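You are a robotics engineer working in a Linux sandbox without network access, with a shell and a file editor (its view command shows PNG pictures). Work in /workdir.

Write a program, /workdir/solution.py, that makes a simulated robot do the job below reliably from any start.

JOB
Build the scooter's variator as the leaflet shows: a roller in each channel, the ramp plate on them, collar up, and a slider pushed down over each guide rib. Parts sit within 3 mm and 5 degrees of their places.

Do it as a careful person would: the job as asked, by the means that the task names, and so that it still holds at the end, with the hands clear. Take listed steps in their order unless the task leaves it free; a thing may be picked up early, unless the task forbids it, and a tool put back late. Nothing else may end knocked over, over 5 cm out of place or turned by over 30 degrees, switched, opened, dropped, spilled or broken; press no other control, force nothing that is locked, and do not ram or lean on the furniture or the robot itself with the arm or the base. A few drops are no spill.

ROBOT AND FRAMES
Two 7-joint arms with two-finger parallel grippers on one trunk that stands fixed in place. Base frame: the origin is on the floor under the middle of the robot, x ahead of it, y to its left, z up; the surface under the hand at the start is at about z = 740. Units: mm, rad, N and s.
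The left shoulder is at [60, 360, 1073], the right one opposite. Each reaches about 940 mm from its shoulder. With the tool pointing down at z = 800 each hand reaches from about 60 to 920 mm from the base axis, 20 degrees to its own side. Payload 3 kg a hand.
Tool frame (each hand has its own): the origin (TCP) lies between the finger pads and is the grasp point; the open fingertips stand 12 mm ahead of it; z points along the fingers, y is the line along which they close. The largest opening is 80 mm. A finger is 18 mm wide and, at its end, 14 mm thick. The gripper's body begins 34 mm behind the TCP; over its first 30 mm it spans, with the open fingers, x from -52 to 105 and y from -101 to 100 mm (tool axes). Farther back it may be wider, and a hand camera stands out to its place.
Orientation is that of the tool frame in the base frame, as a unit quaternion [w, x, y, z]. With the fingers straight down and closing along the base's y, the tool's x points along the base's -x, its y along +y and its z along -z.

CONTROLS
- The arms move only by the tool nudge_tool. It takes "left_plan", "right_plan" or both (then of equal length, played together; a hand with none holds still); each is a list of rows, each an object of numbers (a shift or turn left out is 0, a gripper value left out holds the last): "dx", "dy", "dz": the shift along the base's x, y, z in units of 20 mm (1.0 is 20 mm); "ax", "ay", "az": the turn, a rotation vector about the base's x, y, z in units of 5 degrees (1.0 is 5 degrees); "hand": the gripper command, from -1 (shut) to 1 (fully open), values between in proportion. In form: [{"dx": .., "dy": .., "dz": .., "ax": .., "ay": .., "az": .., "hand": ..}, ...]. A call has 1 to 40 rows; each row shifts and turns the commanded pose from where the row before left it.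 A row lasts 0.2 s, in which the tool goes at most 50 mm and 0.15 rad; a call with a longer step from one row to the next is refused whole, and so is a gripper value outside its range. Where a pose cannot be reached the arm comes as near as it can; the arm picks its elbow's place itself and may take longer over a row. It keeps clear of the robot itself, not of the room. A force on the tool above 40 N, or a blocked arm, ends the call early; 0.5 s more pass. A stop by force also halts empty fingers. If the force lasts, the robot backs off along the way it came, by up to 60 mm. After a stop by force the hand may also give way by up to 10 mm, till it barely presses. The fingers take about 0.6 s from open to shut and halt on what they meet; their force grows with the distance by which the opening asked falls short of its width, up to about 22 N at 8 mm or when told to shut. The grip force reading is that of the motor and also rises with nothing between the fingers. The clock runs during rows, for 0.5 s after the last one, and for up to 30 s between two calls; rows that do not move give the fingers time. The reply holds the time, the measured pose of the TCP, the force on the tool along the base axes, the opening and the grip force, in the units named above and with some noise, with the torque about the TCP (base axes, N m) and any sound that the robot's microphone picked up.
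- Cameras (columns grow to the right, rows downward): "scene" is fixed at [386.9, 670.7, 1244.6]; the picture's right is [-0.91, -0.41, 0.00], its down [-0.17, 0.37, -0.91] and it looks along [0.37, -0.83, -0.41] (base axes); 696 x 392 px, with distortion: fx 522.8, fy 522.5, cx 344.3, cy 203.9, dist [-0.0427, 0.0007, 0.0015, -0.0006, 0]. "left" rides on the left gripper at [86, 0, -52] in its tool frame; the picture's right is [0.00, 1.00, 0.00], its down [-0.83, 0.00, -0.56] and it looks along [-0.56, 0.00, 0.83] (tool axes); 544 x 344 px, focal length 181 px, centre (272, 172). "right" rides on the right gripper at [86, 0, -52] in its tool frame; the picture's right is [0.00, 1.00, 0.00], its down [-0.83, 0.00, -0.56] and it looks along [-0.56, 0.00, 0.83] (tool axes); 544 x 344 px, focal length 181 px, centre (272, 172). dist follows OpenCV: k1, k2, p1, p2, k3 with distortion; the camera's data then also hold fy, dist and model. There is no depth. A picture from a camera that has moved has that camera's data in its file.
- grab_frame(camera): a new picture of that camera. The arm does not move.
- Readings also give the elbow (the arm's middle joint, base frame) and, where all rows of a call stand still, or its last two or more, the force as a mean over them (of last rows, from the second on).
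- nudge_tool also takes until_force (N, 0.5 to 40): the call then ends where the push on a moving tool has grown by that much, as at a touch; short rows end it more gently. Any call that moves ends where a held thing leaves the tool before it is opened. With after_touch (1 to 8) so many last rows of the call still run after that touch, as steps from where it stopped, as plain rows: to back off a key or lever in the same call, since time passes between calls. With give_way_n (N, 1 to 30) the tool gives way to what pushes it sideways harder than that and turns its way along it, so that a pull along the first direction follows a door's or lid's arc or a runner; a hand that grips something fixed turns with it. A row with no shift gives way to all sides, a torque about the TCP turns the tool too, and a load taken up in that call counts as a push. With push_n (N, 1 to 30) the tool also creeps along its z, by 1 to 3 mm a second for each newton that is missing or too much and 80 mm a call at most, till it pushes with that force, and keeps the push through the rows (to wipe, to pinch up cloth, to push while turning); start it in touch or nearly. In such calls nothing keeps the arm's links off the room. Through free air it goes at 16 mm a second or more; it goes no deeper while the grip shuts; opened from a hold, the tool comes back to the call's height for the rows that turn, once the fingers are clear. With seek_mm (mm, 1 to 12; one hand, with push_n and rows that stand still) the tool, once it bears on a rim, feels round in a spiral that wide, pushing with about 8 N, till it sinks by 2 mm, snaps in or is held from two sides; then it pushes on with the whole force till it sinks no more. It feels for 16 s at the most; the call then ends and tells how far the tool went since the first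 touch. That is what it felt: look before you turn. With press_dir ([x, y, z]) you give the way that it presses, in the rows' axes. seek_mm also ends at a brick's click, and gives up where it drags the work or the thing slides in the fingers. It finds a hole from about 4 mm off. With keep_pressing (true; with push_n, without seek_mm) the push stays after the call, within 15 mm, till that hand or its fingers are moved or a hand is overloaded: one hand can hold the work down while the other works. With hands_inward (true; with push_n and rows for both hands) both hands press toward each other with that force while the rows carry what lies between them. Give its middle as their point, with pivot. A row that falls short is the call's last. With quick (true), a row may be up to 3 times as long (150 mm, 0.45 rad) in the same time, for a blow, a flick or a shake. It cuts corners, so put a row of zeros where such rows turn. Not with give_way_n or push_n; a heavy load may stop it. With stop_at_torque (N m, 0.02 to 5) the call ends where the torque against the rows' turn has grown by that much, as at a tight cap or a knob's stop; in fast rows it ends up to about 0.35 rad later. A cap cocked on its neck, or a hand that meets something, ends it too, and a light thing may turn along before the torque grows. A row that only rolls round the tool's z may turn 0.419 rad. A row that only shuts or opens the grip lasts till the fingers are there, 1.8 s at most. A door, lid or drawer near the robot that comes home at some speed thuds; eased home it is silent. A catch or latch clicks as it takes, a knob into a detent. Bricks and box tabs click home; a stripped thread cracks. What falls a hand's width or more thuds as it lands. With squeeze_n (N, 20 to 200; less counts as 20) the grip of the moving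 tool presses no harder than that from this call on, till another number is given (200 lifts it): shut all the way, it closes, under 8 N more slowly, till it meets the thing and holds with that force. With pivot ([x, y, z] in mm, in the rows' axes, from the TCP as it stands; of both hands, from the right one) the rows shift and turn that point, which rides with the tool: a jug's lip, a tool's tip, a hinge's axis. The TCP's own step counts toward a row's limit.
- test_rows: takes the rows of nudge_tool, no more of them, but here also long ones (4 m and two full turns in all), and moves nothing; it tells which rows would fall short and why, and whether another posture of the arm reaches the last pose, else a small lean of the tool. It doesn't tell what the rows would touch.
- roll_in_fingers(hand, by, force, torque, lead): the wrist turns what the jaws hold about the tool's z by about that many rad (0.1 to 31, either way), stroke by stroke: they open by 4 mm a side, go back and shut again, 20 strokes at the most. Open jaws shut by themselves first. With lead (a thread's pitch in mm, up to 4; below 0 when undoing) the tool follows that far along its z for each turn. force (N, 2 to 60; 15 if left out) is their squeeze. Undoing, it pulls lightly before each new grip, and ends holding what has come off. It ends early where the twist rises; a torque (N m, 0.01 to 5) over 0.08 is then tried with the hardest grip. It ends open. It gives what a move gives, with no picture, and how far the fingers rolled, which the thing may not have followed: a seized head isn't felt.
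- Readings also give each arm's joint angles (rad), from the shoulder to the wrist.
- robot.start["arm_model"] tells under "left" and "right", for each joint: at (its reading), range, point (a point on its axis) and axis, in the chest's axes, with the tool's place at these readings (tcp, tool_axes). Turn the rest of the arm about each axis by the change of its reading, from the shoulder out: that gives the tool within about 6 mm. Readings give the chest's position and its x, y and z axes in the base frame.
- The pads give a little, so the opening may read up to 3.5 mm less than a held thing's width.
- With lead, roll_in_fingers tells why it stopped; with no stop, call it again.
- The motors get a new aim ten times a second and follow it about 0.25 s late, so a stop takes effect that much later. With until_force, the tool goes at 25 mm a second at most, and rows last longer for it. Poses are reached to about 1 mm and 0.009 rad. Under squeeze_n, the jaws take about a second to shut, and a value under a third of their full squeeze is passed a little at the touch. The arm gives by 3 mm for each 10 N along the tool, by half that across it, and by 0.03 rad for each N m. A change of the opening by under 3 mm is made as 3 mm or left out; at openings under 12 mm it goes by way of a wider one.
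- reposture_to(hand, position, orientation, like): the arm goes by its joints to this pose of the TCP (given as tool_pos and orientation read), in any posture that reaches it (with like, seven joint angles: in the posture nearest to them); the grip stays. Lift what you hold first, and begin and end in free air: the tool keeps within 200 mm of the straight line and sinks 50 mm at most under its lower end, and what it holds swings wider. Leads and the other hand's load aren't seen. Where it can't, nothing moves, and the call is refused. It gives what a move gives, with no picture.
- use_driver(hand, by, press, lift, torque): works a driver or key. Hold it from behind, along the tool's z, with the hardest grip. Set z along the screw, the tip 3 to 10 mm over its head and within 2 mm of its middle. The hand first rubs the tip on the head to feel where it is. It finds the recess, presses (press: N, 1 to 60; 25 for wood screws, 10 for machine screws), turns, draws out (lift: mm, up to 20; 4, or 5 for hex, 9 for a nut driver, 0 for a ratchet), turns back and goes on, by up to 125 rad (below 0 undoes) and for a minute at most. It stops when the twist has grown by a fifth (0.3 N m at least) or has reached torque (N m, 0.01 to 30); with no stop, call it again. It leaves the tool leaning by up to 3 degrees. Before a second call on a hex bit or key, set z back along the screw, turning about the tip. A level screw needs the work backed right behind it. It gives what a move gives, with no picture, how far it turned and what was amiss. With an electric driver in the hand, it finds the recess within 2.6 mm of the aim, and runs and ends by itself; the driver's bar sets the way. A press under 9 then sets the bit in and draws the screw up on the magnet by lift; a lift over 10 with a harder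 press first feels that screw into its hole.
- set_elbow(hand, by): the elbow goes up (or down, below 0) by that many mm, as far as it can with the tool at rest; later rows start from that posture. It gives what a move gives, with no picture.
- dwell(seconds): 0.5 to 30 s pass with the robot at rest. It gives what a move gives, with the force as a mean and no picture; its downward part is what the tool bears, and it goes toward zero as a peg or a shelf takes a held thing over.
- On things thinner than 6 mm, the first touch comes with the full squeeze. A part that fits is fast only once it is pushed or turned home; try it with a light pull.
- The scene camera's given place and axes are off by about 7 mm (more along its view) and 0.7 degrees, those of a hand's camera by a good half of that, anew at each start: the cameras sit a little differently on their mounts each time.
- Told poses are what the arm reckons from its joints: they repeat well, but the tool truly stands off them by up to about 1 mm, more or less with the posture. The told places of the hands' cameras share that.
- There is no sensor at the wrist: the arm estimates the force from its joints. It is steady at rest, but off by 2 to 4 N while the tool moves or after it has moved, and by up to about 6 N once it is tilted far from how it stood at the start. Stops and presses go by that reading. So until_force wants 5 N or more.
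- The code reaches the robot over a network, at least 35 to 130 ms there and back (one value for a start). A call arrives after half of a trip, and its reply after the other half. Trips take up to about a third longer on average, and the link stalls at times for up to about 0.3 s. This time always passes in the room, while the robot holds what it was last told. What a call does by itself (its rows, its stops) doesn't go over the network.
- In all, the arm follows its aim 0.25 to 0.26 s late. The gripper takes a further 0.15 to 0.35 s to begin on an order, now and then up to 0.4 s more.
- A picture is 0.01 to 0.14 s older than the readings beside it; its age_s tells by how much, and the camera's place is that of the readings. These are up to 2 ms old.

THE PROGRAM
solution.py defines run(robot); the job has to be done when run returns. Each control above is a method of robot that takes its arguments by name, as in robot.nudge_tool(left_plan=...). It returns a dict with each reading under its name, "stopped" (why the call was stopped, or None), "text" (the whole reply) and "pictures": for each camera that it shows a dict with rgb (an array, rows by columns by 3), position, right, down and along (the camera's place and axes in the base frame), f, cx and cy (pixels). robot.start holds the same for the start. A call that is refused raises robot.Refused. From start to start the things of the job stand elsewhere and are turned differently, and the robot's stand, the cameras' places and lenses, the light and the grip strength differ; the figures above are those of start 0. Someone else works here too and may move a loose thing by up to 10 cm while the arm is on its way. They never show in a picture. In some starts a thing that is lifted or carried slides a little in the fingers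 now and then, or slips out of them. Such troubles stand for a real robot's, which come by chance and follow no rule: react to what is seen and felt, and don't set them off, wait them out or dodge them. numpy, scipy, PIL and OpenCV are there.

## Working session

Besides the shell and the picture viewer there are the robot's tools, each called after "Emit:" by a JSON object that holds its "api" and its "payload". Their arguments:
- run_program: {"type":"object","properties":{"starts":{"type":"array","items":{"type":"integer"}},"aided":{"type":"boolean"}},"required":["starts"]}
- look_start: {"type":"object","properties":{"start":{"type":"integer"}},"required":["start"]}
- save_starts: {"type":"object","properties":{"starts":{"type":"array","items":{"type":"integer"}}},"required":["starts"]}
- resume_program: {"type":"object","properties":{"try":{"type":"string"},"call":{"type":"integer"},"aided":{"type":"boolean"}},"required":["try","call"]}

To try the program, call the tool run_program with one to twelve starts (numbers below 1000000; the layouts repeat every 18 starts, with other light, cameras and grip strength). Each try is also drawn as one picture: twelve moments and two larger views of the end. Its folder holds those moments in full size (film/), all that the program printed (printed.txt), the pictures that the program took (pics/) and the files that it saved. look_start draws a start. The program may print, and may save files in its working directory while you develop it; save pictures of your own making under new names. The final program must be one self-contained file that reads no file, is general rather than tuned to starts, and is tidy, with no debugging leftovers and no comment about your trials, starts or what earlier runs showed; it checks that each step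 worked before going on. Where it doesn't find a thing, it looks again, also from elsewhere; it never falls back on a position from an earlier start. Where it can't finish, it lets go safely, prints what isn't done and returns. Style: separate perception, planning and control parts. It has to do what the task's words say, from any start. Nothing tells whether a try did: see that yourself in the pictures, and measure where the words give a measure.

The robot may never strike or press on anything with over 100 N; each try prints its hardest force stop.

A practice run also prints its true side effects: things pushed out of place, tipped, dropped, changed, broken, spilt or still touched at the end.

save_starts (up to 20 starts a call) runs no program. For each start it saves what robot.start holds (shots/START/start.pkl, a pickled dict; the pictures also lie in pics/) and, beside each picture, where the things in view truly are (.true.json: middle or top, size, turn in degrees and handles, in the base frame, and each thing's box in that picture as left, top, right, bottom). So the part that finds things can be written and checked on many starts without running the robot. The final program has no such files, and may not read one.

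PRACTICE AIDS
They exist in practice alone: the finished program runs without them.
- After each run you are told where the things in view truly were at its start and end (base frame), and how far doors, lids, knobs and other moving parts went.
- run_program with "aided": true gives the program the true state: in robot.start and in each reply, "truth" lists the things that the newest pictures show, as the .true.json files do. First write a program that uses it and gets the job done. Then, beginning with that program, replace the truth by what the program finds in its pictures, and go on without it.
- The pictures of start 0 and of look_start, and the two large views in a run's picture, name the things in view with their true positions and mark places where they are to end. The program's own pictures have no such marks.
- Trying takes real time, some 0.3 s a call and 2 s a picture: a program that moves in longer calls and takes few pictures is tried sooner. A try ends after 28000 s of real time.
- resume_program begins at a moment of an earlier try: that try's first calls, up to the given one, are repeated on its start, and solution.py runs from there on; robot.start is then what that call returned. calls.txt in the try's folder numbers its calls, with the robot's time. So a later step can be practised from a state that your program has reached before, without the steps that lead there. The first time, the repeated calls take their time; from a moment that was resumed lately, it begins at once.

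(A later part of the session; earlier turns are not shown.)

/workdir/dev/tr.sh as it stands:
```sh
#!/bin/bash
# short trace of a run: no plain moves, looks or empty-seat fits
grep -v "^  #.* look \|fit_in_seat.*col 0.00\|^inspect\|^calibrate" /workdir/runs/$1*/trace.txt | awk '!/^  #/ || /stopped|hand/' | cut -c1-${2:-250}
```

```bash
cd /workdir && dev/tr.sh 024 230 | grep -v "fit_in_seat roller\|^!! a\|take_stock done\|^refine slider" | sed 's/truth.*(.p., \(\[[^]]*\]\)), (.s.*loose/truth p \1 loose/' | head -70
```

```text
find_loose [('p', [803, -165, 764], 0), ('s', [666, -119, 762], 0), ('s', [887, -46, 762], 0), ('s', [764, 73, 762], 0)] (5.2s)
refine plate True ([803.3, -165.2, 763.8], [100.1, 0.0, 0.0]) 
refit_pulley True ([768.8, -0.3, 753.8], [59.6, 0.0, 0.0]) sup 0.63 
find_fallen roller [] 
take_stock truth [('r', [769, 26, 798]), ('r', [746, -13, 798]), ('r', [792, -14, 798]), ('r', [747, 13, 798]), ('r', [792, 12, 798]), ('r', [769, -27, 798]), ('p', [804, -165, 771]), ('s', [765, 72, 762]), ('s', [667, -119, 762])
plan_leg === plate right w28 aside 0 from ([803.3, -165.2, 763.8], [100.1, 0.0, 0.0]) seat 0 cost 5.3 lean 6->6 target [769.  -0. 807.] way [0. 0. 0.] 
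confirm True ([803.4, -165.3, 763.8], [100.0, 0.0, 0.0]) sup 0.66 
grip found ([803.4, -165.3, 763.8], [100.0, 0.0, 0.0]) held ([1.4, 0.0, 18.1], [15.1, 5.8, -178.4]) plan [1.0, 0.0, 17.9] 
** dropped plate about [ 802. -155.  797.]
refit_pulley True ([768.7, -0.1, 754.0], [59.7, 0.0, 0.0]) sup 0.67 
find_loose [('p', [802, -155, 766], 0), ('s', [667, -119, 762], 1), ('s', [886, -46, 762], 1), ('s', [764, 72, 762], 1)] (7.3s)
refine plate True ([803.0, -154.9, 767.2], [97.7, 14.3, 0.3]) 
take_stock truth [('r', [769, 26, 798]), ('r', [746, -13, 798]), ('r', [792, -14, 798]), ('r', [747, 13, 798]), ('r', [792, 12, 798]), ('r', [769, -27, 798]), ('p', [803, -153, 774]), ('s', [765, 72, 762]), ('s', [667, -119, 762])
plan_leg === plate right w28 aside 0 from ([803.0, -154.9, 767.2], [97.7, 14.3, 0.3]) seat 0 cost 5.4 lean -8->6 target [769.  -0. 807.] way [0. 0. 0.] 
confirm True ([803.0, -155.0, 767.2], [97.4, 14.3, 0.3]) sup 0.59 
grip found ([803.0, -155.0, 767.2], [97.4, 14.3, 0.3]) held ([0.8, 0.0, 17.7], [-75.1, 1.6, 174.2]) plan [1.0, 0.0, 17.9] 
** dropped plate about [ 784. -128.  800.]
refit_pulley True ([769.1, -0.2, 754.9], [59.7, 0.0, 0.0]) sup 0.68 
find_loose [('p', [782, -129, 762], 0), ('s', [667, -119, 762], 1), ('s', [886, -46, 762], 1), ('s', [764, 72, 762], 1)] (6.9s)
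refine plate True ([782.2, -129.3, 762.5], [92.9, 8.4, -4.9]) 
take_stock truth [('r', [769, 26, 798]), ('r', [746, -13, 798]), ('r', [792, -14, 798]), ('r', [747, 13, 798]), ('r', [792, 12, 798]), ('r', [769, -27, 798]), ('p', [782, -128, 769]), ('s', [765, 72, 762]), ('s', [667, -119, 762])
plan_leg === plate right w28 aside 0 from ([782.2, -129.3, 762.5], [92.9, 8.4, -4.9]) seat 0 cost 5.2 lean -2->6 target [769.  -0. 808.] way [0. 0. 0.] 
confirm True ([782.3, -129.5, 762.2], [92.7, 8.4, -4.9]) sup 0.62 
grip found ([782.3, -129.5, 762.2], [92.7, 8.4, -4.9]) held ([1.7, -0.0, 18.7], [180.0, -6.0, 180.0]) plan [1.0, -0.0, 17.9] 
** dropped plate about [769.  -0. 871.]
refit_pulley True ([769.1, -0.0, 755.0], [59.6, 0.0, 0.0]) sup 0.31 (2.1s)
fit_in_seat plate 0 ([-0.5, 0.5, -0.2], [0.2, 0.4, -0.3]) sup 0.76 len 1300 col 0.41 
fit_in_seat slider 0 ([-0.6, -1.0, 2.2], [-0.2, -1.4, -1.9]) sup 0.34 len 172 col 0.02 
fit_in_seat slider 2 ([0.2, 0.7, 0.6], [0.8, 0.5, 1.5]) sup 0.26 len 104 col 0.06 
find_loose [('s', [667, -119, 762], 1), ('s', [886, -46, 762], 1), ('s', [764, 72, 762], 1)] (4.9s)
take_stock truth [('r', [770, 26, 798]), ('r', [747, -13, 798]), ('r', [792, -14, 798]), ('r', [747, 13, 798]), ('r', [792, 13, 798]), ('r', [769, -27, 798]), ('p', [769, 0, 814]), ('s', [765, 72, 762]), ('s', [667, -119, 762]), (
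plan_leg === slider left w17 aside 0 from ([764.3, 72.4, 762.4], [-123.8, -0.0, -0.0]) seat 2 cost 10.1 lean 15->15 target [788. -33. 811.] way [0. 0. 0.] 
confirm True ([764.9, 73.1, 762.7], [-124.1, -0.0, -0.0]) sup 0.58 
grip found ([764.9, 73.1, 762.7], [-124.1, -0.0, -0.0]) held ([-3.0, -0.0, 15.9], [180.0, -15.0, 180.0]) plan [-2.9, -0.0, 15.6] 
refit_pulley True ([769.4, 0.1, 755.0], [59.6, 0.0, -0.0]) sup 0.35 
aim_at_seat in hand ([-3.2, -0.0, 14.9], [-0.2, -0.8, -0.3]) vs [-3.0, -0.0, 15.9] sup 0.57 
work_down True [ 0.2  1.  -1.1] 
fit_in_seat slider 2 ([-0.5, 0.6, -0.2], [0.6, -0.8, -0.0]) sup 0.80 len 104 col 0.60 
plan_leg === slider right w17 aside 0 from ([666.6, -119.0, 762.4], [-171.9, 0.0, 0.0]) seat 1 cost 5.0 lean 0->-0 target [731.   0. 811.] way [0. 0. 0.] 
confirm True ([667.4, -118.8, 762.7], [-171.2, 0.0, 0.0]) sup 0.37 
grip found ([667.4, -118.8, 762.7], [-171.2, 0.0, 0.0]) held ([0.0, -0.0, 12.9], [0.0, 0.0, 180.0]) plan [-0.0, -0.0, 13.0] 
refit_pulley True ([769.4, 0.2, 755.1], [60.0, 0.0, -0.0]) sup 0.61 
aim_at_seat in hand ([-0.2, 0.2, 12.9], [1.6, 2.9, 1.4]) vs [0.0, -0.0, 12.9] sup 0.45 
work_down True [ 0.4  0.1 -1. ] 
fit_in_seat slider 1 ([0.5, -0.1, 0.5], [0.4, 0.2, -0.6]) sup 0.48 len 70 col 0.99 
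plan_leg === slider right w21 aside 18 from ([886.0, -45.6, 762.0], [-32.6, -0.0, -0.0]) seat None cost 6.4 lean -34->-34 target [668.  -0. 762.] way [ 0. -0. -0.] (10.4s)
confirm True ([886.6, -45.4, 761.9], [-33.2, -0.0, -0.0]) sup 0.64 
grip found ([886.6, -45.4, 761.9], [-33.2, -0.0, -0.0]) held ([0.2, 0.0, 11.2], [37.8, -28.5, 159.7]) plan [0.2, 0.0, 10.7] 
plan_leg === slider left w17 aside 0 from ([667.5, -0.5, 763.5], [1.0, -0.0, -0.0]) seat 0 cost 6.6 lean -8->-7 target [789.  33. 811.] way [0. 0. 0.] 
confirm True ([667.7, -0.3, 763.5], [1.2, -0.0, -0.0]) sup 0.51 
grip found ([667.7, -0.3, 763.5], [1.2, -0.0, -0.0]) held ([-0.5, -0.0, 14.8], [0.0, -7.5, 180.0]) plan [-0.6, -0.0, 14.2] 
refit_pulley True ([769.4, -0.3, 755.2], [60.3, 0.0, 0.0]) sup 0.64 
aim_at_seat in hand ([-0.2, -0.0, 14.2], [-0.5, 2.1, -0.4]) vs [-0.5, -0.0, 14.8] sup 0.57 
work_down True [ 0.6  0.3 -0.6] 
fit_in_seat slider 0 ([0.2, -0.2, 0.5], [-1.3, 0.7, 2.1]) sup 0.68 len 113 col 0.95 
refit_pulley True ([769.2, 0.2, 754.7], [59.6, 0.0, 0.0]) sup 0.57 
fit_in_seat plate 0 ([-0.5, 0.1, -0.6], [-0.0, -0.3, 0.4]) sup 0.71 len 907 col 0.57 
fit_in_seat slider 0 ([-1.0, -0.2, 0.9], [1.4, -0.8, 1.6]) sup 0.72 len 354 col 1.00 
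fit_in_seat slider 1 ([-0.1, 0.3, 0.2], [-0.3, 1.3, -1.1]) sup 0.69 len 233 col 0.98 
fit_in_seat slider 2 ([-0.4, 0.0, 0.6], [-0.8, -0.5, -0.6]) sup 0.66 len 281 col 1.00 
assemble done (24.5s)
```

```bash
cd /workdir && ls && wc -l src/* && cat build.sh && cat src/00_head.py src/10_shapes.py src/20_vision.py
```

```text
__pycache__
build.sh
dev
pics
runs
shots
solution.py
src
start0
   85 src/00_head.py
  242 src/10_shapes.py
  204 src/20_vision.py
  111 src/30_finding.py
  346 src/40_scene.py
  246 src/50_planning.py
  272 src/55_routes.py
  115 src/70_control.py
  296 src/80_job.py
 1917 total
#!/bin/bash
cd /workdir
if [ "$1" = final ]; then cat src/[0-8]*.py > solution.py
elif [ "$1" = drop ]; then cat src/[0-8]*.py dev/hook.py dev/hook2.py dev/hook3.py > solution.py; echo "$2" >> solution.py
else cat src/[0-8]*.py dev/hook.py dev/hook2.py > solution.py; echo "$1" >> solution.py; fi
python -m py_compile solution.py && wc -l solution.py
"""Builds a scooter's variator: six rollers, the ramp plate and three guide sliders.

The file has five parts: the shapes of things, perception, planning, control, and the job.
Lengths are in mm and angles in degrees; a pose is a 4 x 4 matrix in the robot's base frame.
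"""
import contextlib
import functools
import itertools
from dataclasses import dataclass

import cv2
import numpy as np
from scipy.optimize import linear_sum_assignment
from scipy.spatial import ConvexHull
from scipy.spatial.transform import Rotation

SIDES = ("left", "right")
UP = np.array([0.0, 0.0, 1.0])


class Setback(Exception):
    """A step did not work; the job takes stock and tries again."""


def turn(axis, degrees):
    """The pose that turns about "x", "y" or "z"."""
    out = np.eye(4)
    out[:3, :3] = Rotation.from_euler(axis, degrees, degrees=True).as_matrix()
    return out


def shift(x=0.0, y=0.0, z=0.0):
    out = np.eye(4)
    out[:3, 3] = x, y, z
    return out


def inverse(pose):
    out = np.zeros_like(pose)
    out[..., :3, :3] = np.swapaxes(pose[..., :3, :3], -1, -2)
    out[..., :3, 3] = -np.einsum("...ji,...j->...i", pose[..., :3, :3], pose[..., :3, 3])
    out[..., 3, 3] = 1
    return out


def apply(pose, points):
    return np.asarray(points, float) @ pose[:3, :3].T + pose[:3, 3]


def moved_to(pose, position):
    out = pose.copy()
    out[:3, 3] = position
    return out


def twisted(pose, rotation_vector):
    """The pose turned about its own origin by a rotation vector (rad, base axes)."""
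    out = pose.copy()
    out[:3, :3] = Rotation.from_rotvec(rotation_vector).as_matrix() @ pose[:3, :3]
    return out


def rotation_between(start, end):
    return Rotation.from_matrix(end[:3, :3] @ start[:3, :3].T).as_rotvec()


def unit(vectors):
    return vectors / (np.linalg.norm(vectors, axis=-1, keepdims=True) + 1e-12)


def angle_between(a, b):
    return np.degrees(np.arccos(np.clip(unit(a) @ unit(b), -1, 1)))


def yaw_of(pose):
    return np.degrees(np.arctan2(pose[1, 0], pose[0, 0]))


def wrapped(angle, period=360.0):
    return (angle + period / 2) % period - period / 2


def apart(a, b):
    """The level distance between two points."""
    return float(np.hypot(a[0] - b[0], a[1] - b[1]))


# --------------------------------------------------------------------------------------
# Shapes
# --------------------------------------------------------------------------------------

def ring_points(radius, z, count=24, start=0.0, end=360.0):
    angles = np.radians(np.linspace(start, end, count, endpoint=end - start < 360))
    return np.stack([radius * np.cos(angles), radius * np.sin(angles), np.full(count, z)], 1)


def box_corners(xs, ys, zs):
    return np.array(list(itertools.product(xs, ys, zs)), float)


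def ball_around(points):
    middle = (points.min(0) + points.max(0)) / 2
    return np.append(middle, np.sqrt(np.sum((points - middle) ** 2, 1).max()))


class Shape:
    """A thing's edges, as sample points with directions, and its bulk, as convex solids."""

    def __init__(self, spacing):
        self.spacing = spacing
        self.points, self.directions, self.lengths = np.zeros((0, 3)), np.zeros((0, 3)), np.zeros(0)
        self.corners, self.planes, self.balls = [], [], np.zeros((0, 4))

    def _add(self, points, directions, length):
        self.points = np.vstack([self.points, points])
        self.directions = np.vstack([self.directions, directions])
        self.lengths = np.append(self.lengths, np.full(len(points), length / len(points)))

    def add_lines(self, *corners, at=np.eye(4)):
        corners = apply(at, corners)
        for a, b in zip(corners, corners[1:]):
            length = np.linalg.norm(b - a)
            count = max(1, round(length / self.spacing))
            self._add(a + np.outer((np.arange(count) + 0.7) / (count + 0.4), b - a),
                      np.tile(unit(b - a), (count, 1)), length)

    def add_arc(self, radius, z, start=0.0, end=360.0, at=np.eye(4)):
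        length = radius * np.radians(end - start)
        points = ring_points(radius, z, max(3, round(length / self.spacing)), start, end)
        self._add(apply(at, points), unit(np.cross(UP, points)) @ at[:3, :3].T, length)

    def add_solid(self, corners, at=np.eye(4)):
        corners = apply(at, corners)
        self.corners.append(corners)
        self.planes.append(np.unique(np.round(ConvexHull(corners).equations, 5), axis=0))
        self.balls = np.vstack([self.balls, ball_around(corners)])

    def add_cylinder(self, radius, bottom, top, at=np.eye(4)):
        self.add_solid(np.vstack([ring_points(radius, bottom), ring_points(radius, top)]), at)

    def edges(self, eye):
        return self.points, self.directions, self.lengths

    def blocks(self, points, eye, skin=0.25):
        """Which lines of sight, from the eye to these points, pass through the bulk."""
        blocked = np.zeros(len(points), bool)
        ball = ball_around(points)
        sight, offsets = eye - ball[:3], self.balls[:, :3] - ball[:3]
        offsets = offsets - np.outer(np.clip(offsets @ sight / (sight @ sight), 0, 1), sight)
        for planes in itertools.compress(self.planes, np.hypot.reduce(offsets, 1) < self.balls[:, 3] + ball[3] + 1):
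            depth = points @ planes[:, :3].T + planes[:, 3] + skin
            slope = (eye - points) @ planes[:, :3].T + 1e-9
            crossing = -depth / slope
            blocked |= np.where(slope < 0, crossing, 0).max(1) < np.where(slope > 0, crossing, 1).min(1)
        return blocked


class RollerShape(Shape):
    """A cylinder along y, whose outline depends on where it is seen from."""

    def __init__(self):
        super().__init__(1.8)
        lying = turn("x", 90)
        for s in (-1, 1):
            self.add_arc(ROLLER_RADIUS - 0.2, s * (ROLLER_LENGTH / 2 - 0.3), at=lying)
            self.add_arc(ROLLER_CORE, s * (ROLLER_LENGTH / 2 - 0.1), at=lying)
        self.add_cylinder(ROLLER_RADIUS - 0.2, 0.2 - ROLLER_LENGTH / 2, ROLLER_LENGTH / 2 - 0.2, lying)

    def edges(self, eye):
        flank = np.arctan2(eye[2], eye[0]) + np.array([-1, 1]) * np.arccos(
            min(1.0, ROLLER_RADIUS / (np.hypot(eye[0], eye[2]) + 1e-6)))
        points = [(ROLLER_RADIUS * np.cos(a), y, ROLLER_RADIUS * np.sin(a))
                  for a in flank for y in np.linspace(-5.4, 5.4, 7)]
        return (np.vstack([self.points, points]), np.vstack([self.directions, [(0, 1, 0)] * 14]),
                np.append(self.lengths, [2.0] * 14))


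# The pulley's origin is on its axis, level with the board; its ribs are at 0, 120 and 240 degrees.
CHANNEL_FLOOR, CHANNEL_TOP, CHANNEL_HALF_WIDTH = 34.7, 43.55, 7.7
HUB_TOP, RIM_TOP, POST_TOP, RIB_TOP = 49.4, 55.0, 66.0, 67.0
PULLEY_RADIUS, RIM_INSIDE, RIM_OUTSIDE, PEDESTAL_RADIUS = 54.2, 46.1, 50.05, 37.0
EAVES_HEIGHT, EAVES_SLOPE = 32.8, 0.25      # the pulley's underside is a cone, which overhangs its pedestal
ROLLER_RADIUS, ROLLER_LENGTH, ROLLER_CORE = 9.0, 14.0, 6.6
PLATE_RADIUS, PLATE_THICKNESS, COLLAR_RADIUS, COLLAR_TOP = 45.1, 3.0, 14.05, 14.6
BOARD_SIZE, BOARD_THICKNESS = (540.0, 300.0), 14.0
CRADLE_HEIGHT, PLATE_STAND_HEIGHT = 14.0, 10.0
PLATE_SEAT = CHANNEL_FLOOR + 2 * ROLLER_RADIUS
ROLLER_SEATS = [turn("z", a) @ shift(26.4, 0, CHANNEL_FLOOR + ROLLER_RADIUS) for a in range(30, 360, 60)]
SLIDER_SEATS = [turn("z", a) @ shift(38.3, 0, PLATE_SEAT + PLATE_THICKNESS) for a in (0, 120, 240)]


def pulley_shape():
    shape = Shape(3.0)
    for radius, z in ((RIM_OUTSIDE, RIM_TOP), (RIM_INSIDE, RIM_TOP), (PULLEY_RADIUS, EAVES_HEIGHT),
                      (16.9, HUB_TOP), (12.75, HUB_TOP), (5.0, POST_TOP), (7.0, POST_TOP - 2.1)):
        shape.add_arc(radius, z)
    shape.add_solid(np.vstack([ring_points(RIM_OUTSIDE, CHANNEL_FLOOR), ring_points(PULLEY_RADIUS, EAVES_HEIGHT),
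                               ring_points(15, EAVES_HEIGHT - EAVES_SLOPE * (PULLEY_RADIUS - 15))]))
    shape.add_cylinder(16.9, 24, HUB_TOP)
    for corners in PEDESTAL.corners:
        shape.add_solid(corners)
    shape.add_solid(np.vstack([ring_points(7, 40), ring_points(7, POST_TOP - 2.1), ring_points(5, POST_TOP)]))
    for start in range(0, 360, 15):
        shape.add_solid(np.vstack([ring_points(r, z, 2, start - 1, start + 16)
                                   for r in (RIM_INSIDE + 0.3, RIM_OUTSIDE) for z in (33, RIM_TOP)]))
    for angle in range(30, 360, 60):
        at, half = turn("z", angle), CHANNEL_HALF_WIDTH
        for y in (-half, half):
            shape.add_lines((17, y, CHANNEL_TOP), (38, y, CHANNEL_TOP), at=at)
            shape.add_lines((17, y, CHANNEL_FLOOR), (30.15, y, CHANNEL_FLOOR), (45.5, y, 47.6), at=at)
        shape.add_lines((30.15, -half, CHANNEL_FLOOR), (30.15, half, CHANNEL_FLOOR), at=at)
        shape.add_arc(RIM_INSIDE, 48.0, angle - 7, angle + 7)
        shape.add_arc(RIM_INSIDE, CHANNEL_TOP, angle + 13, angle + 47)
        shape.add_solid(box_corners((30.15, 46), (-half, half), [CHANNEL_FLOOR]).tolist()
                        + [(46, -half, 48), (46, half, 48)], at)
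        shape.add_solid([(x, y, z) for x, y in ((2 * half, 0), (45.7, -17.5), (45.7, 17.5))
                         for z in (33, CHANNEL_TOP)], turn("z", angle + 30))
    for angle in (0, 120, 240):
        at = turn("z", angle)
        for s in (-1, 1):
            shape.add_lines((39.1, 2.05 * s, CHANNEL_TOP), (39.1, 2.05 * s, 61.5), (39.1, 0.68 * s, RIB_TOP),
                            (47.1, 0.68 * s, RIB_TOP), (47.1, 2.05 * s, 61.5), (47.1, 2.05 * s, RIM_TOP), at=at)
        shape.add_solid(np.vstack([box_corners((39.1, 47.1), (-2.05, 2.05), (40, 61.5)),
                                   box_corners((39.1, 47.1), (-0.68, 0.68), [RIB_TOP])]), at)
    return shape


def pedestal_shape():
    shape = Shape(3.0)
    shape.add_cylinder(PEDESTAL_RADIUS, 0, 8)
    shape.add_cylinder(15, 8, 24)
    return shape


def plate_shape():
    """The origin is in the middle of the underside; the notches are at 0, 120 and 240 degrees."""
    shape, top = Shape(2.0), PLATE_THICKNESS
    for radius, z in ((COLLAR_RADIUS, COLLAR_TOP), (7.5, COLLAR_TOP), (COLLAR_RADIUS, 4.4)):
        shape.add_arc(radius, z)
    shape.add_cylinder(COLLAR_RADIUS, 0, COLLAR_TOP)
    for angle in (0, 120, 240):
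        at = turn("z", angle)
        shape.add_arc(PLATE_RADIUS, top, angle + 11, angle + 109)
        shape.add_lines((44.4, -6.65, top), (33.45, -6.65, top), (33.45, 6.65, top), (44.4, 6.65, top), at=at)
        shape.add_solid(box_corners((0, 33.45), (-7.5, 7.5), (0, top)), at)
        shape.add_solid(np.vstack([np.vstack([ring_points(PLATE_RADIUS, z, 12, 8.5, 111.5), (3.84, 6.65, z)])
                                   for z in (0, top)]), at)
    return shape


def slider_shape():
    """The origin is in the middle; the wide head is up and the slot opens toward x."""
    def outline(back, half, z):
        return [(back, -half, z), (6, -half, z), (6, -2.5, z), (0.2, -2.5, z),
                (0.2, 2.5, z), (6, 2.5, z), (6, half, z), (back, half, z), (back, -half, z)]

    shape = Shape(1.5)
    top, neck = outline(-6, 8.45, 8.5), outline(-6, 8.45, -0.1)
    foot, ankle, sole = outline(-4, 6, -0.1), outline(-4, 6, -6.1), outline(-2.5, 4.3, -8.5)
    shape.add_lines(*top)
    shape.add_lines(*sole)
    shape.add_lines(neck[6], neck[7], neck[0], neck[1])
    for i in (1, 6):
        shape.add_lines(neck[i], foot[i])
    for i in (0, 1, 6, 7):
        shape.add_lines(top[i], neck[i])
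        shape.add_lines(foot[i], ankle[i], sole[i])
    for i in (2, 3, 4, 5):
        shape.add_lines(top[i], sole[i])
    for i, s in ((3, -1), (4, 1)):
        shape.add_lines(top[i], (0.2, 8.45 * s, 8.5), (0.2, 8.45 * s, -0.1))
    shape.add_solid(box_corners((-6, 0.2), (-8.45, 8.45), (-0.1, 8.5)))
    shape.add_solid(np.vstack([box_corners((-4, 0.2), (-6, 6), (-6.1, 8)),
                               box_corners((-2.5, 0.2), (-4.3, 4.3), [-8.5])]))
    for s in (-1, 1):
        shape.add_solid(box_corners((-6, 6), (2.5 * s, 8.45 * s), (-0.1, 8.5)))
        shape.add_solid(np.vstack([box_corners((-4, 6), (2.5 * s, 6 * s), (-6.1, 8)),
                                   box_corners((-2.5, 6), (2.5 * s, 4.3 * s), [-8.5])]))
    return shape


def board_shape():
    """The origin is in the middle of the top face, which carries three pegs."""
    shape, (x, y) = Shape(10.0), np.array(BOARD_SIZE) / 2
    shape.add_lines((-x, -y, 0), (x, -y, 0), (x, y, 0), (-x, y, 0), (-x, -y, 0))
    shape.add_solid(box_corners((-x, x), (-y, y), (-BOARD_THICKNESS, 0)))
    for at in (shift(105, -61.2) @ turn("z", 90), shift(164, -65), shift(211, -65)):
        shape.add_solid(box_corners((-4.2, 4.2), (-2, 2), (0, 9)), at)
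    return shape


def cradle_shape():
    """The block that a roller rests on, in the frame of that roller."""
    shape = Shape(2.0)
    shape.add_solid(box_corners((-9.8, 9.8), (-6, 6), (-CRADLE_HEIGHT, -6)))
    return shape


FINGER_LINES = (((8.3, 0.5, 9.5), (8.3, 13.5, 9.71)), ((8.5, 14.45, 9.0), (8.7, 14.53, -5.5)),
                ((8.5, 9.6, 9.0), (8.7, 9.44, -5.4)), ((-8.7, 0.4, -5.65), (-8.7, 8.5, -6.08)),
                ((8.9, 15.51, -6.12), (10.4, 25.48, -23.32), (10.4, 25.23, -33.7)),
                ((-8.7, 7.83, -6.2), (-10.2, 16.57, -21.14), (-10.4, 11.7, -24.4), (-10.4, 11.7, -28.5)),
                ((8.9, 8.05, -6.43), (10.4, 17.46, -23.07)),
                ((10.4, 16.5, -23.35), (10.4, 11.6, -23.3), (10.4, 11.43, -33.7)))


def finger_shape(gap):
    """Both fingers, in the tool frame."""
    shape = Shape(2.0)
    for s in (-1, 1):
        at = shift(y=s * gap / 2) @ np.diag([1.0, s, 1, 1])
        for line in FINGER_LINES:
            shape.add_lines(*line, at=at)
        shape.add_solid(np.vstack([box_corners((-8.8, 8.8), (0, 14.6), (-6, 9.5)),
                                   box_corners((-6, 6), (0, 14.6), [12])]), at)
        shape.add_solid(np.vstack([box_corners((-9, 9), (8, 15.5), [-6]),
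                                   box_corners((-10.5, 10.5), (11.5, 25.5), (-23, -40))]), at)
    return shape


BOARD, CRADLE, PEDESTAL = board_shape(), cradle_shape(), pedestal_shape()
PULLEY, PLATE, ROLLER, SLIDER = pulley_shape(), plate_shape(), RollerShape(), slider_shape()

# The ways a part can rest on a level surface: its turn, and the height of its origin.
SLIDER_RESTS = [shift(z=8.5), shift(z=6) @ turn("y", -90), shift(z=6) @ turn("y", 90),
                shift(z=8.5) @ turn("x", 90), shift(z=8.5) @ turn("x", -90), shift(z=8.5) @ turn("x", 180)]
ROLLER_RESTS = [shift(z=ROLLER_RADIUS), shift(z=ROLLER_LENGTH / 2) @ turn("x", 90)]


# --------------------------------------------------------------------------------------
# Perception: cameras and the fitting of shapes to pictures
# --------------------------------------------------------------------------------------

NOMINAL_MOUNT = shift(86.4, 0, -52.4) @ turn("y", -34.27) @ turn("z", 90)
HAND_ROW, GAMMA = 326, 2.2
FIXED = 1e-3


class View:
    """A picture of a hand camera, with the tool's pose and the opening at that moment."""

    def __init__(self, picture, tool, gap, mount, side=None):
        self.side, self.rgb = side, np.asarray(picture["rgb"])
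        self.smooth = cv2.GaussianBlur(self.rgb.astype(np.float32), (0, 0), 0.6)
        self.light = cv2.GaussianBlur((self.rgb.astype(np.float32) / 100) ** GAMMA, (0, 0), 0.6)
        self.focal, self.centre = picture["f"], np.array([picture["cx"], picture["cy"]])
        self.tool, self.gap, self.mount = tool, gap, mount
        self.fingers = finger_shape(gap)

    @property
    def camera(self):
        return self.tool @ self.mount

    @property
    def eye(self):
        return self.camera[:3, 3]

    def project(self, points):
        local = apply(inverse(self.camera), points)
        return self.centre + self.focal * local[..., :2] / np.maximum(local[..., 2:], 1e-3)

    def rays(self, pixels):
        flat = (np.asarray(pixels, float) - self.centre) / self.focal
        return np.concatenate([flat, np.ones_like(flat[..., :1])], -1) @ self.camera[:3, :3].T

    def on_level(self, pixels, z):
        """Where the rays through these pixels meet the height z."""
        rays = self.rays(pixels)
        return self.eye + rays * (z - self.eye[2]) / np.minimum(rays[..., 2:], -1e-6)

    def inside(self, pixels, border=3):
        return ((pixels[..., 0] > border) & (pixels[..., 0] < self.rgb.shape[1] - border)
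                & (pixels[..., 1] > border) & (pixels[..., 1] < HAND_ROW))

    def hidden(self, points, blockers):
        """Which points lie outside the picture, or behind the fingers or a (shape, pose) of blockers."""
        out = ~self.inside(self.project(points))
        for shape, pose in [(self.fingers, self.tool), *blockers]:
            back = inverse(pose)
            out |= shape.blocks(apply(back, points), apply(back, self.eye), skin=-0.6)
        return out

    def cover(self, things, grow=0):
        """The pixels that these (shape, pose) pairs fill."""
        mask = np.zeros(self.rgb.shape[:2], np.uint8)
        for shape, pose in things:
            for corners in shape.corners:
                corners = apply(pose, corners)
                if ((corners - self.eye) @ self.camera[:3, 2]).min() > 5:
                    outline = cv2.convexHull(np.int32((self.project(corners) - 0.5) * 16))
                    cv2.fillConvexPoly(mask, outline, 1, shift=4)
        return cv2.dilate(mask, np.ones((2 * grow + 1,) * 2, np.uint8)) > 0

    def clear(self, things=(), grow=2):
        """The pixels that show neither the hand nor these things."""
        mask = ~self.cover([(self.fingers, self.tool), *things], grow)
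        mask[HAND_ROW:] = False
        return mask


def sample(image, pixels, interpolation=cv2.INTER_LINEAR):
    pixels = np.clip(pixels - 0.5, -9999, 9999).astype(np.float32)
    return cv2.remap(image, pixels[..., 0], pixels[..., 1], interpolation)


def seen_edges(view, shape, pose, blockers=()):
    """The shape's visible edge points: places, pixels, normals in the picture, lengths in pixels."""
    eye = apply(inverse(pose), view.eye)
    points, directions, lengths = shape.edges(eye)
    places = apply(pose, points)
    if blockers is None:
        keep = view.inside(view.project(places))
    else:
        keep = ~shape.blocks(points, eye) & ~view.hidden(places, blockers)
    places, directions = places[keep], directions[keep] @ pose[:3, :3].T
    pixels = view.project(places)
    along = (view.project(places + 0.05 * directions) - pixels) / 0.05
    return places, pixels, unit(along[:, ::-1] * [-1, 1]), lengths[keep] * np.linalg.norm(along, axis=1)


def edge_profiles(view, pixels, normals, span):
    """Along each normal, in quarter pixels: the step in light, which blur does not shift, and its contrast."""
    steps = np.arange(-span - 0.75, span + 0.76, 0.25)
    line = pixels[:, None] + steps[:, None] * normals[:, None]
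    across = normals[:, None, ::-1] * [-1, 1]
    light = sum(sample(view.light, line + k * across, cv2.INTER_CUBIC) for k in (-0.8, 0, 0.8)) / 3
    rise = np.linalg.norm(light[:, 4:] - light[:, :-4], axis=2) / np.sqrt(3)
    return steps[2:-2], rise, 100 / GAMMA * rise / (np.abs(light[:, 2:-2]).mean(2) + 0.02) ** 0.7


def nearest_edges(view, pixels, normals, span):
    """How far along each normal the likeliest edge lies, and how much to trust it (0 to 1)."""
    steps, rise, contrast = edge_profiles(view, pixels, normals, span)
    peaks = (rise[:, 1:-1] >= rise[:, 2:]) & (rise[:, 1:-1] > rise[:, :-2])
    merit = peaks * np.sqrt(contrast[:, 1:-1]) * np.exp(-0.5 * (steps[1:-1] / (0.6 * span)) ** 2)
    best, rows = merit.argmax(1) + 1, np.arange(len(pixels))
    before, peak, after = (rise[rows, best + k] for k in (-1, 0, 1))
    fine = np.clip(0.125 * (before - after) / (before - 2 * peak + after - 1e-9), -0.25, 0.25)
    return steps[best] + fine, (merit.max(1) > 0) * np.clip((contrast[rows, best] - 2.5) / 9.0, 0, 1)


@dataclass
class Fit:
    pose: np.ndarray
    support: float      # the share of the visible edges that the pictures bear out
    length: float       # the length of those edges in pixels

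    @property
    def merit(self):
        """Edges that are borne out count for a pose, and missing ones against it."""
        return self.length * (1 - 0.35 / max(self.support, 1e-3))


def fit_shape(shape, guess, views, freedom, spans=(4, 3, 2, 1.5, 1.5), blockers=(), frame=np.eye(4),
              start=None):
    """Moves a shape till its edges lie on those in the pictures.

    freedom tells how far it may well be from the guess: three shifts along, and three turns about,
    the axes of frame. With blockers None, nothing counts as hidden.
    """
    pose = guess if start is None else start
    axes = frame[:3, :3]
    stiffness = 1 / np.r_[freedom[:3], np.radians(freedom[3:])] ** 2
    support = length = 0.0
    for span in spans:
        slopes, misses, trusts, lengths = [], [], [], []
        for view in views:
            places, pixels, normals, sizes = seen_edges(view, shape, pose, blockers)
            if not len(places):
                continue
            miss, trust = nearest_edges(view, pixels, normals, span)
            camera = view.camera[:3, :3]
            local = np.c_[view.focal * normals, -np.sum(normals * (pixels - view.centre), 1)]
            slope = (local / ((places - view.eye) @ camera[:, 2:])) @ camera.T
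            slopes.append(np.c_[slope @ axes, np.cross(places - pose[:3, 3], slope) @ axes])
            misses.append(miss)
            trusts.append(trust)
            lengths.append(sizes)
        if not slopes:
            return Fit(pose, 0.0, 0.0)
        slope, miss, trust, sizes = map(np.concatenate, (slopes, misses, trusts, lengths))
        strayed = np.r_[(pose[:3, 3] - guess[:3, 3]) @ axes, rotation_between(guess, pose) @ axes]
        step = np.zeros(6)
        for _ in range(6):
            weight = trust * np.minimum(sizes / 3, 1) / 0.5 ** 2
            weight = weight / (1 + ((miss - slope @ step) / (0.25 * span)) ** 2)
            step = np.linalg.solve(slope.T @ (slope * weight[:, None]) + np.diag(stiffness),
                                   slope.T @ (weight * miss) - stiffness * strayed)
        pose = shift(*(axes @ step[:3])) @ twisted(pose, axes @ step[3:])
        length = float(np.sum(sizes * trust * np.exp(-0.5 * ((miss - slope @ step) / 0.6) ** 2)))
        support = length / sizes.sum()
    return Fit(pose, support, length)


def search_shape(shape, guesses, views, reach, freedom, blockers=(), finalists=10):
    """The best fit among many guesses, each of which may be off by the reach across the level."""
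    steps = np.linspace(-reach, reach, 2 * int(reach / 0.8) + 1)
    offsets = box_corners(steps, steps, [0])
    scores = np.zeros((len(guesses), len(offsets)))
    for view in views:
        across, down = (cv2.Sobel(view.smooth, -1, *order, scale=1 / 8) for order in ((1, 0), (0, 1)))
        tensor = np.dstack([(a * b).mean(-1) for a, b in ((across, across), (across, down), (down, down))])
        tensor = cv2.GaussianBlur(tensor, (0, 0), 1.0)
        for score, guess in zip(scores, guesses):
            places, pixels, normals, sizes = seen_edges(view, shape, guess, blockers)
            if len(places):
                slides = view.project(guess[:3, 3] + offsets) - view.project(guess[:3, 3])
                xx, xy, yy = np.moveaxis(sample(tensor, pixels + slides[:, None]), -1, 0)
                (c, s) = normals.T
                lead = (xx - yy) * (c * c - s * s) + 4 * xy * c * s
                score += (np.clip(np.sqrt(np.maximum(lead, 0)) / 6, 0, 1) - 0.35) @ sizes
    fits = [fit_shape(shape, shift(*offsets[scores[i].argmax()]) @ guesses[i], views, freedom, (3, 2, 1.5, 1.5), blockers)
            for i in np.argsort(-scores.max(1))[:finalists]]
    return sorted(fits, key=lambda fit: -fit.merit)


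def calibrate_mount(views):
    """The camera's true pose in the tool frame, from how the fingers appear at one opening."""
    picture = dict(rgb=np.mean([v.rgb ** GAMMA for v in views], 0) ** (1 / GAMMA), f=views[0].focal,
                   cx=views[0].centre[0], cy=views[0].centre[1])
    view = View(picture, np.eye(4), np.mean([v.gap for v in views]), NOMINAL_MOUNT)
    fingers = Shape(2.0)
    fingers.points = apply(inverse(NOMINAL_MOUNT), view.fingers.points)
    fingers.directions = view.fingers.directions @ NOMINAL_MOUNT[:3, :3]
    fingers.lengths = view.fingers.lengths
    fits = [fit_shape(fingers, NOMINAL_MOUNT, [view], (3, 3, 5, 0.5, 0.5, 0.8), (9, 6, 4, 3), None,
                      NOMINAL_MOUNT, NOMINAL_MOUNT @ shift(*offset))
            for offset in itertools.product((-6, -2, 2, 6), (-6, -2, 2, 6), (-10, -5, 0, 5, 10))]
    best = fit_shape(fingers, NOMINAL_MOUNT, [view], (3, 3, 5, 0.5, 0.5, 0.8), (3, 2, 1.5, 1.5), None,
                     NOMINAL_MOUNT, max(fits, key=lambda fit: fit.support).pose)
    return NOMINAL_MOUNT @ inverse(best.pose) @ NOMINAL_MOUNT, best.support
```

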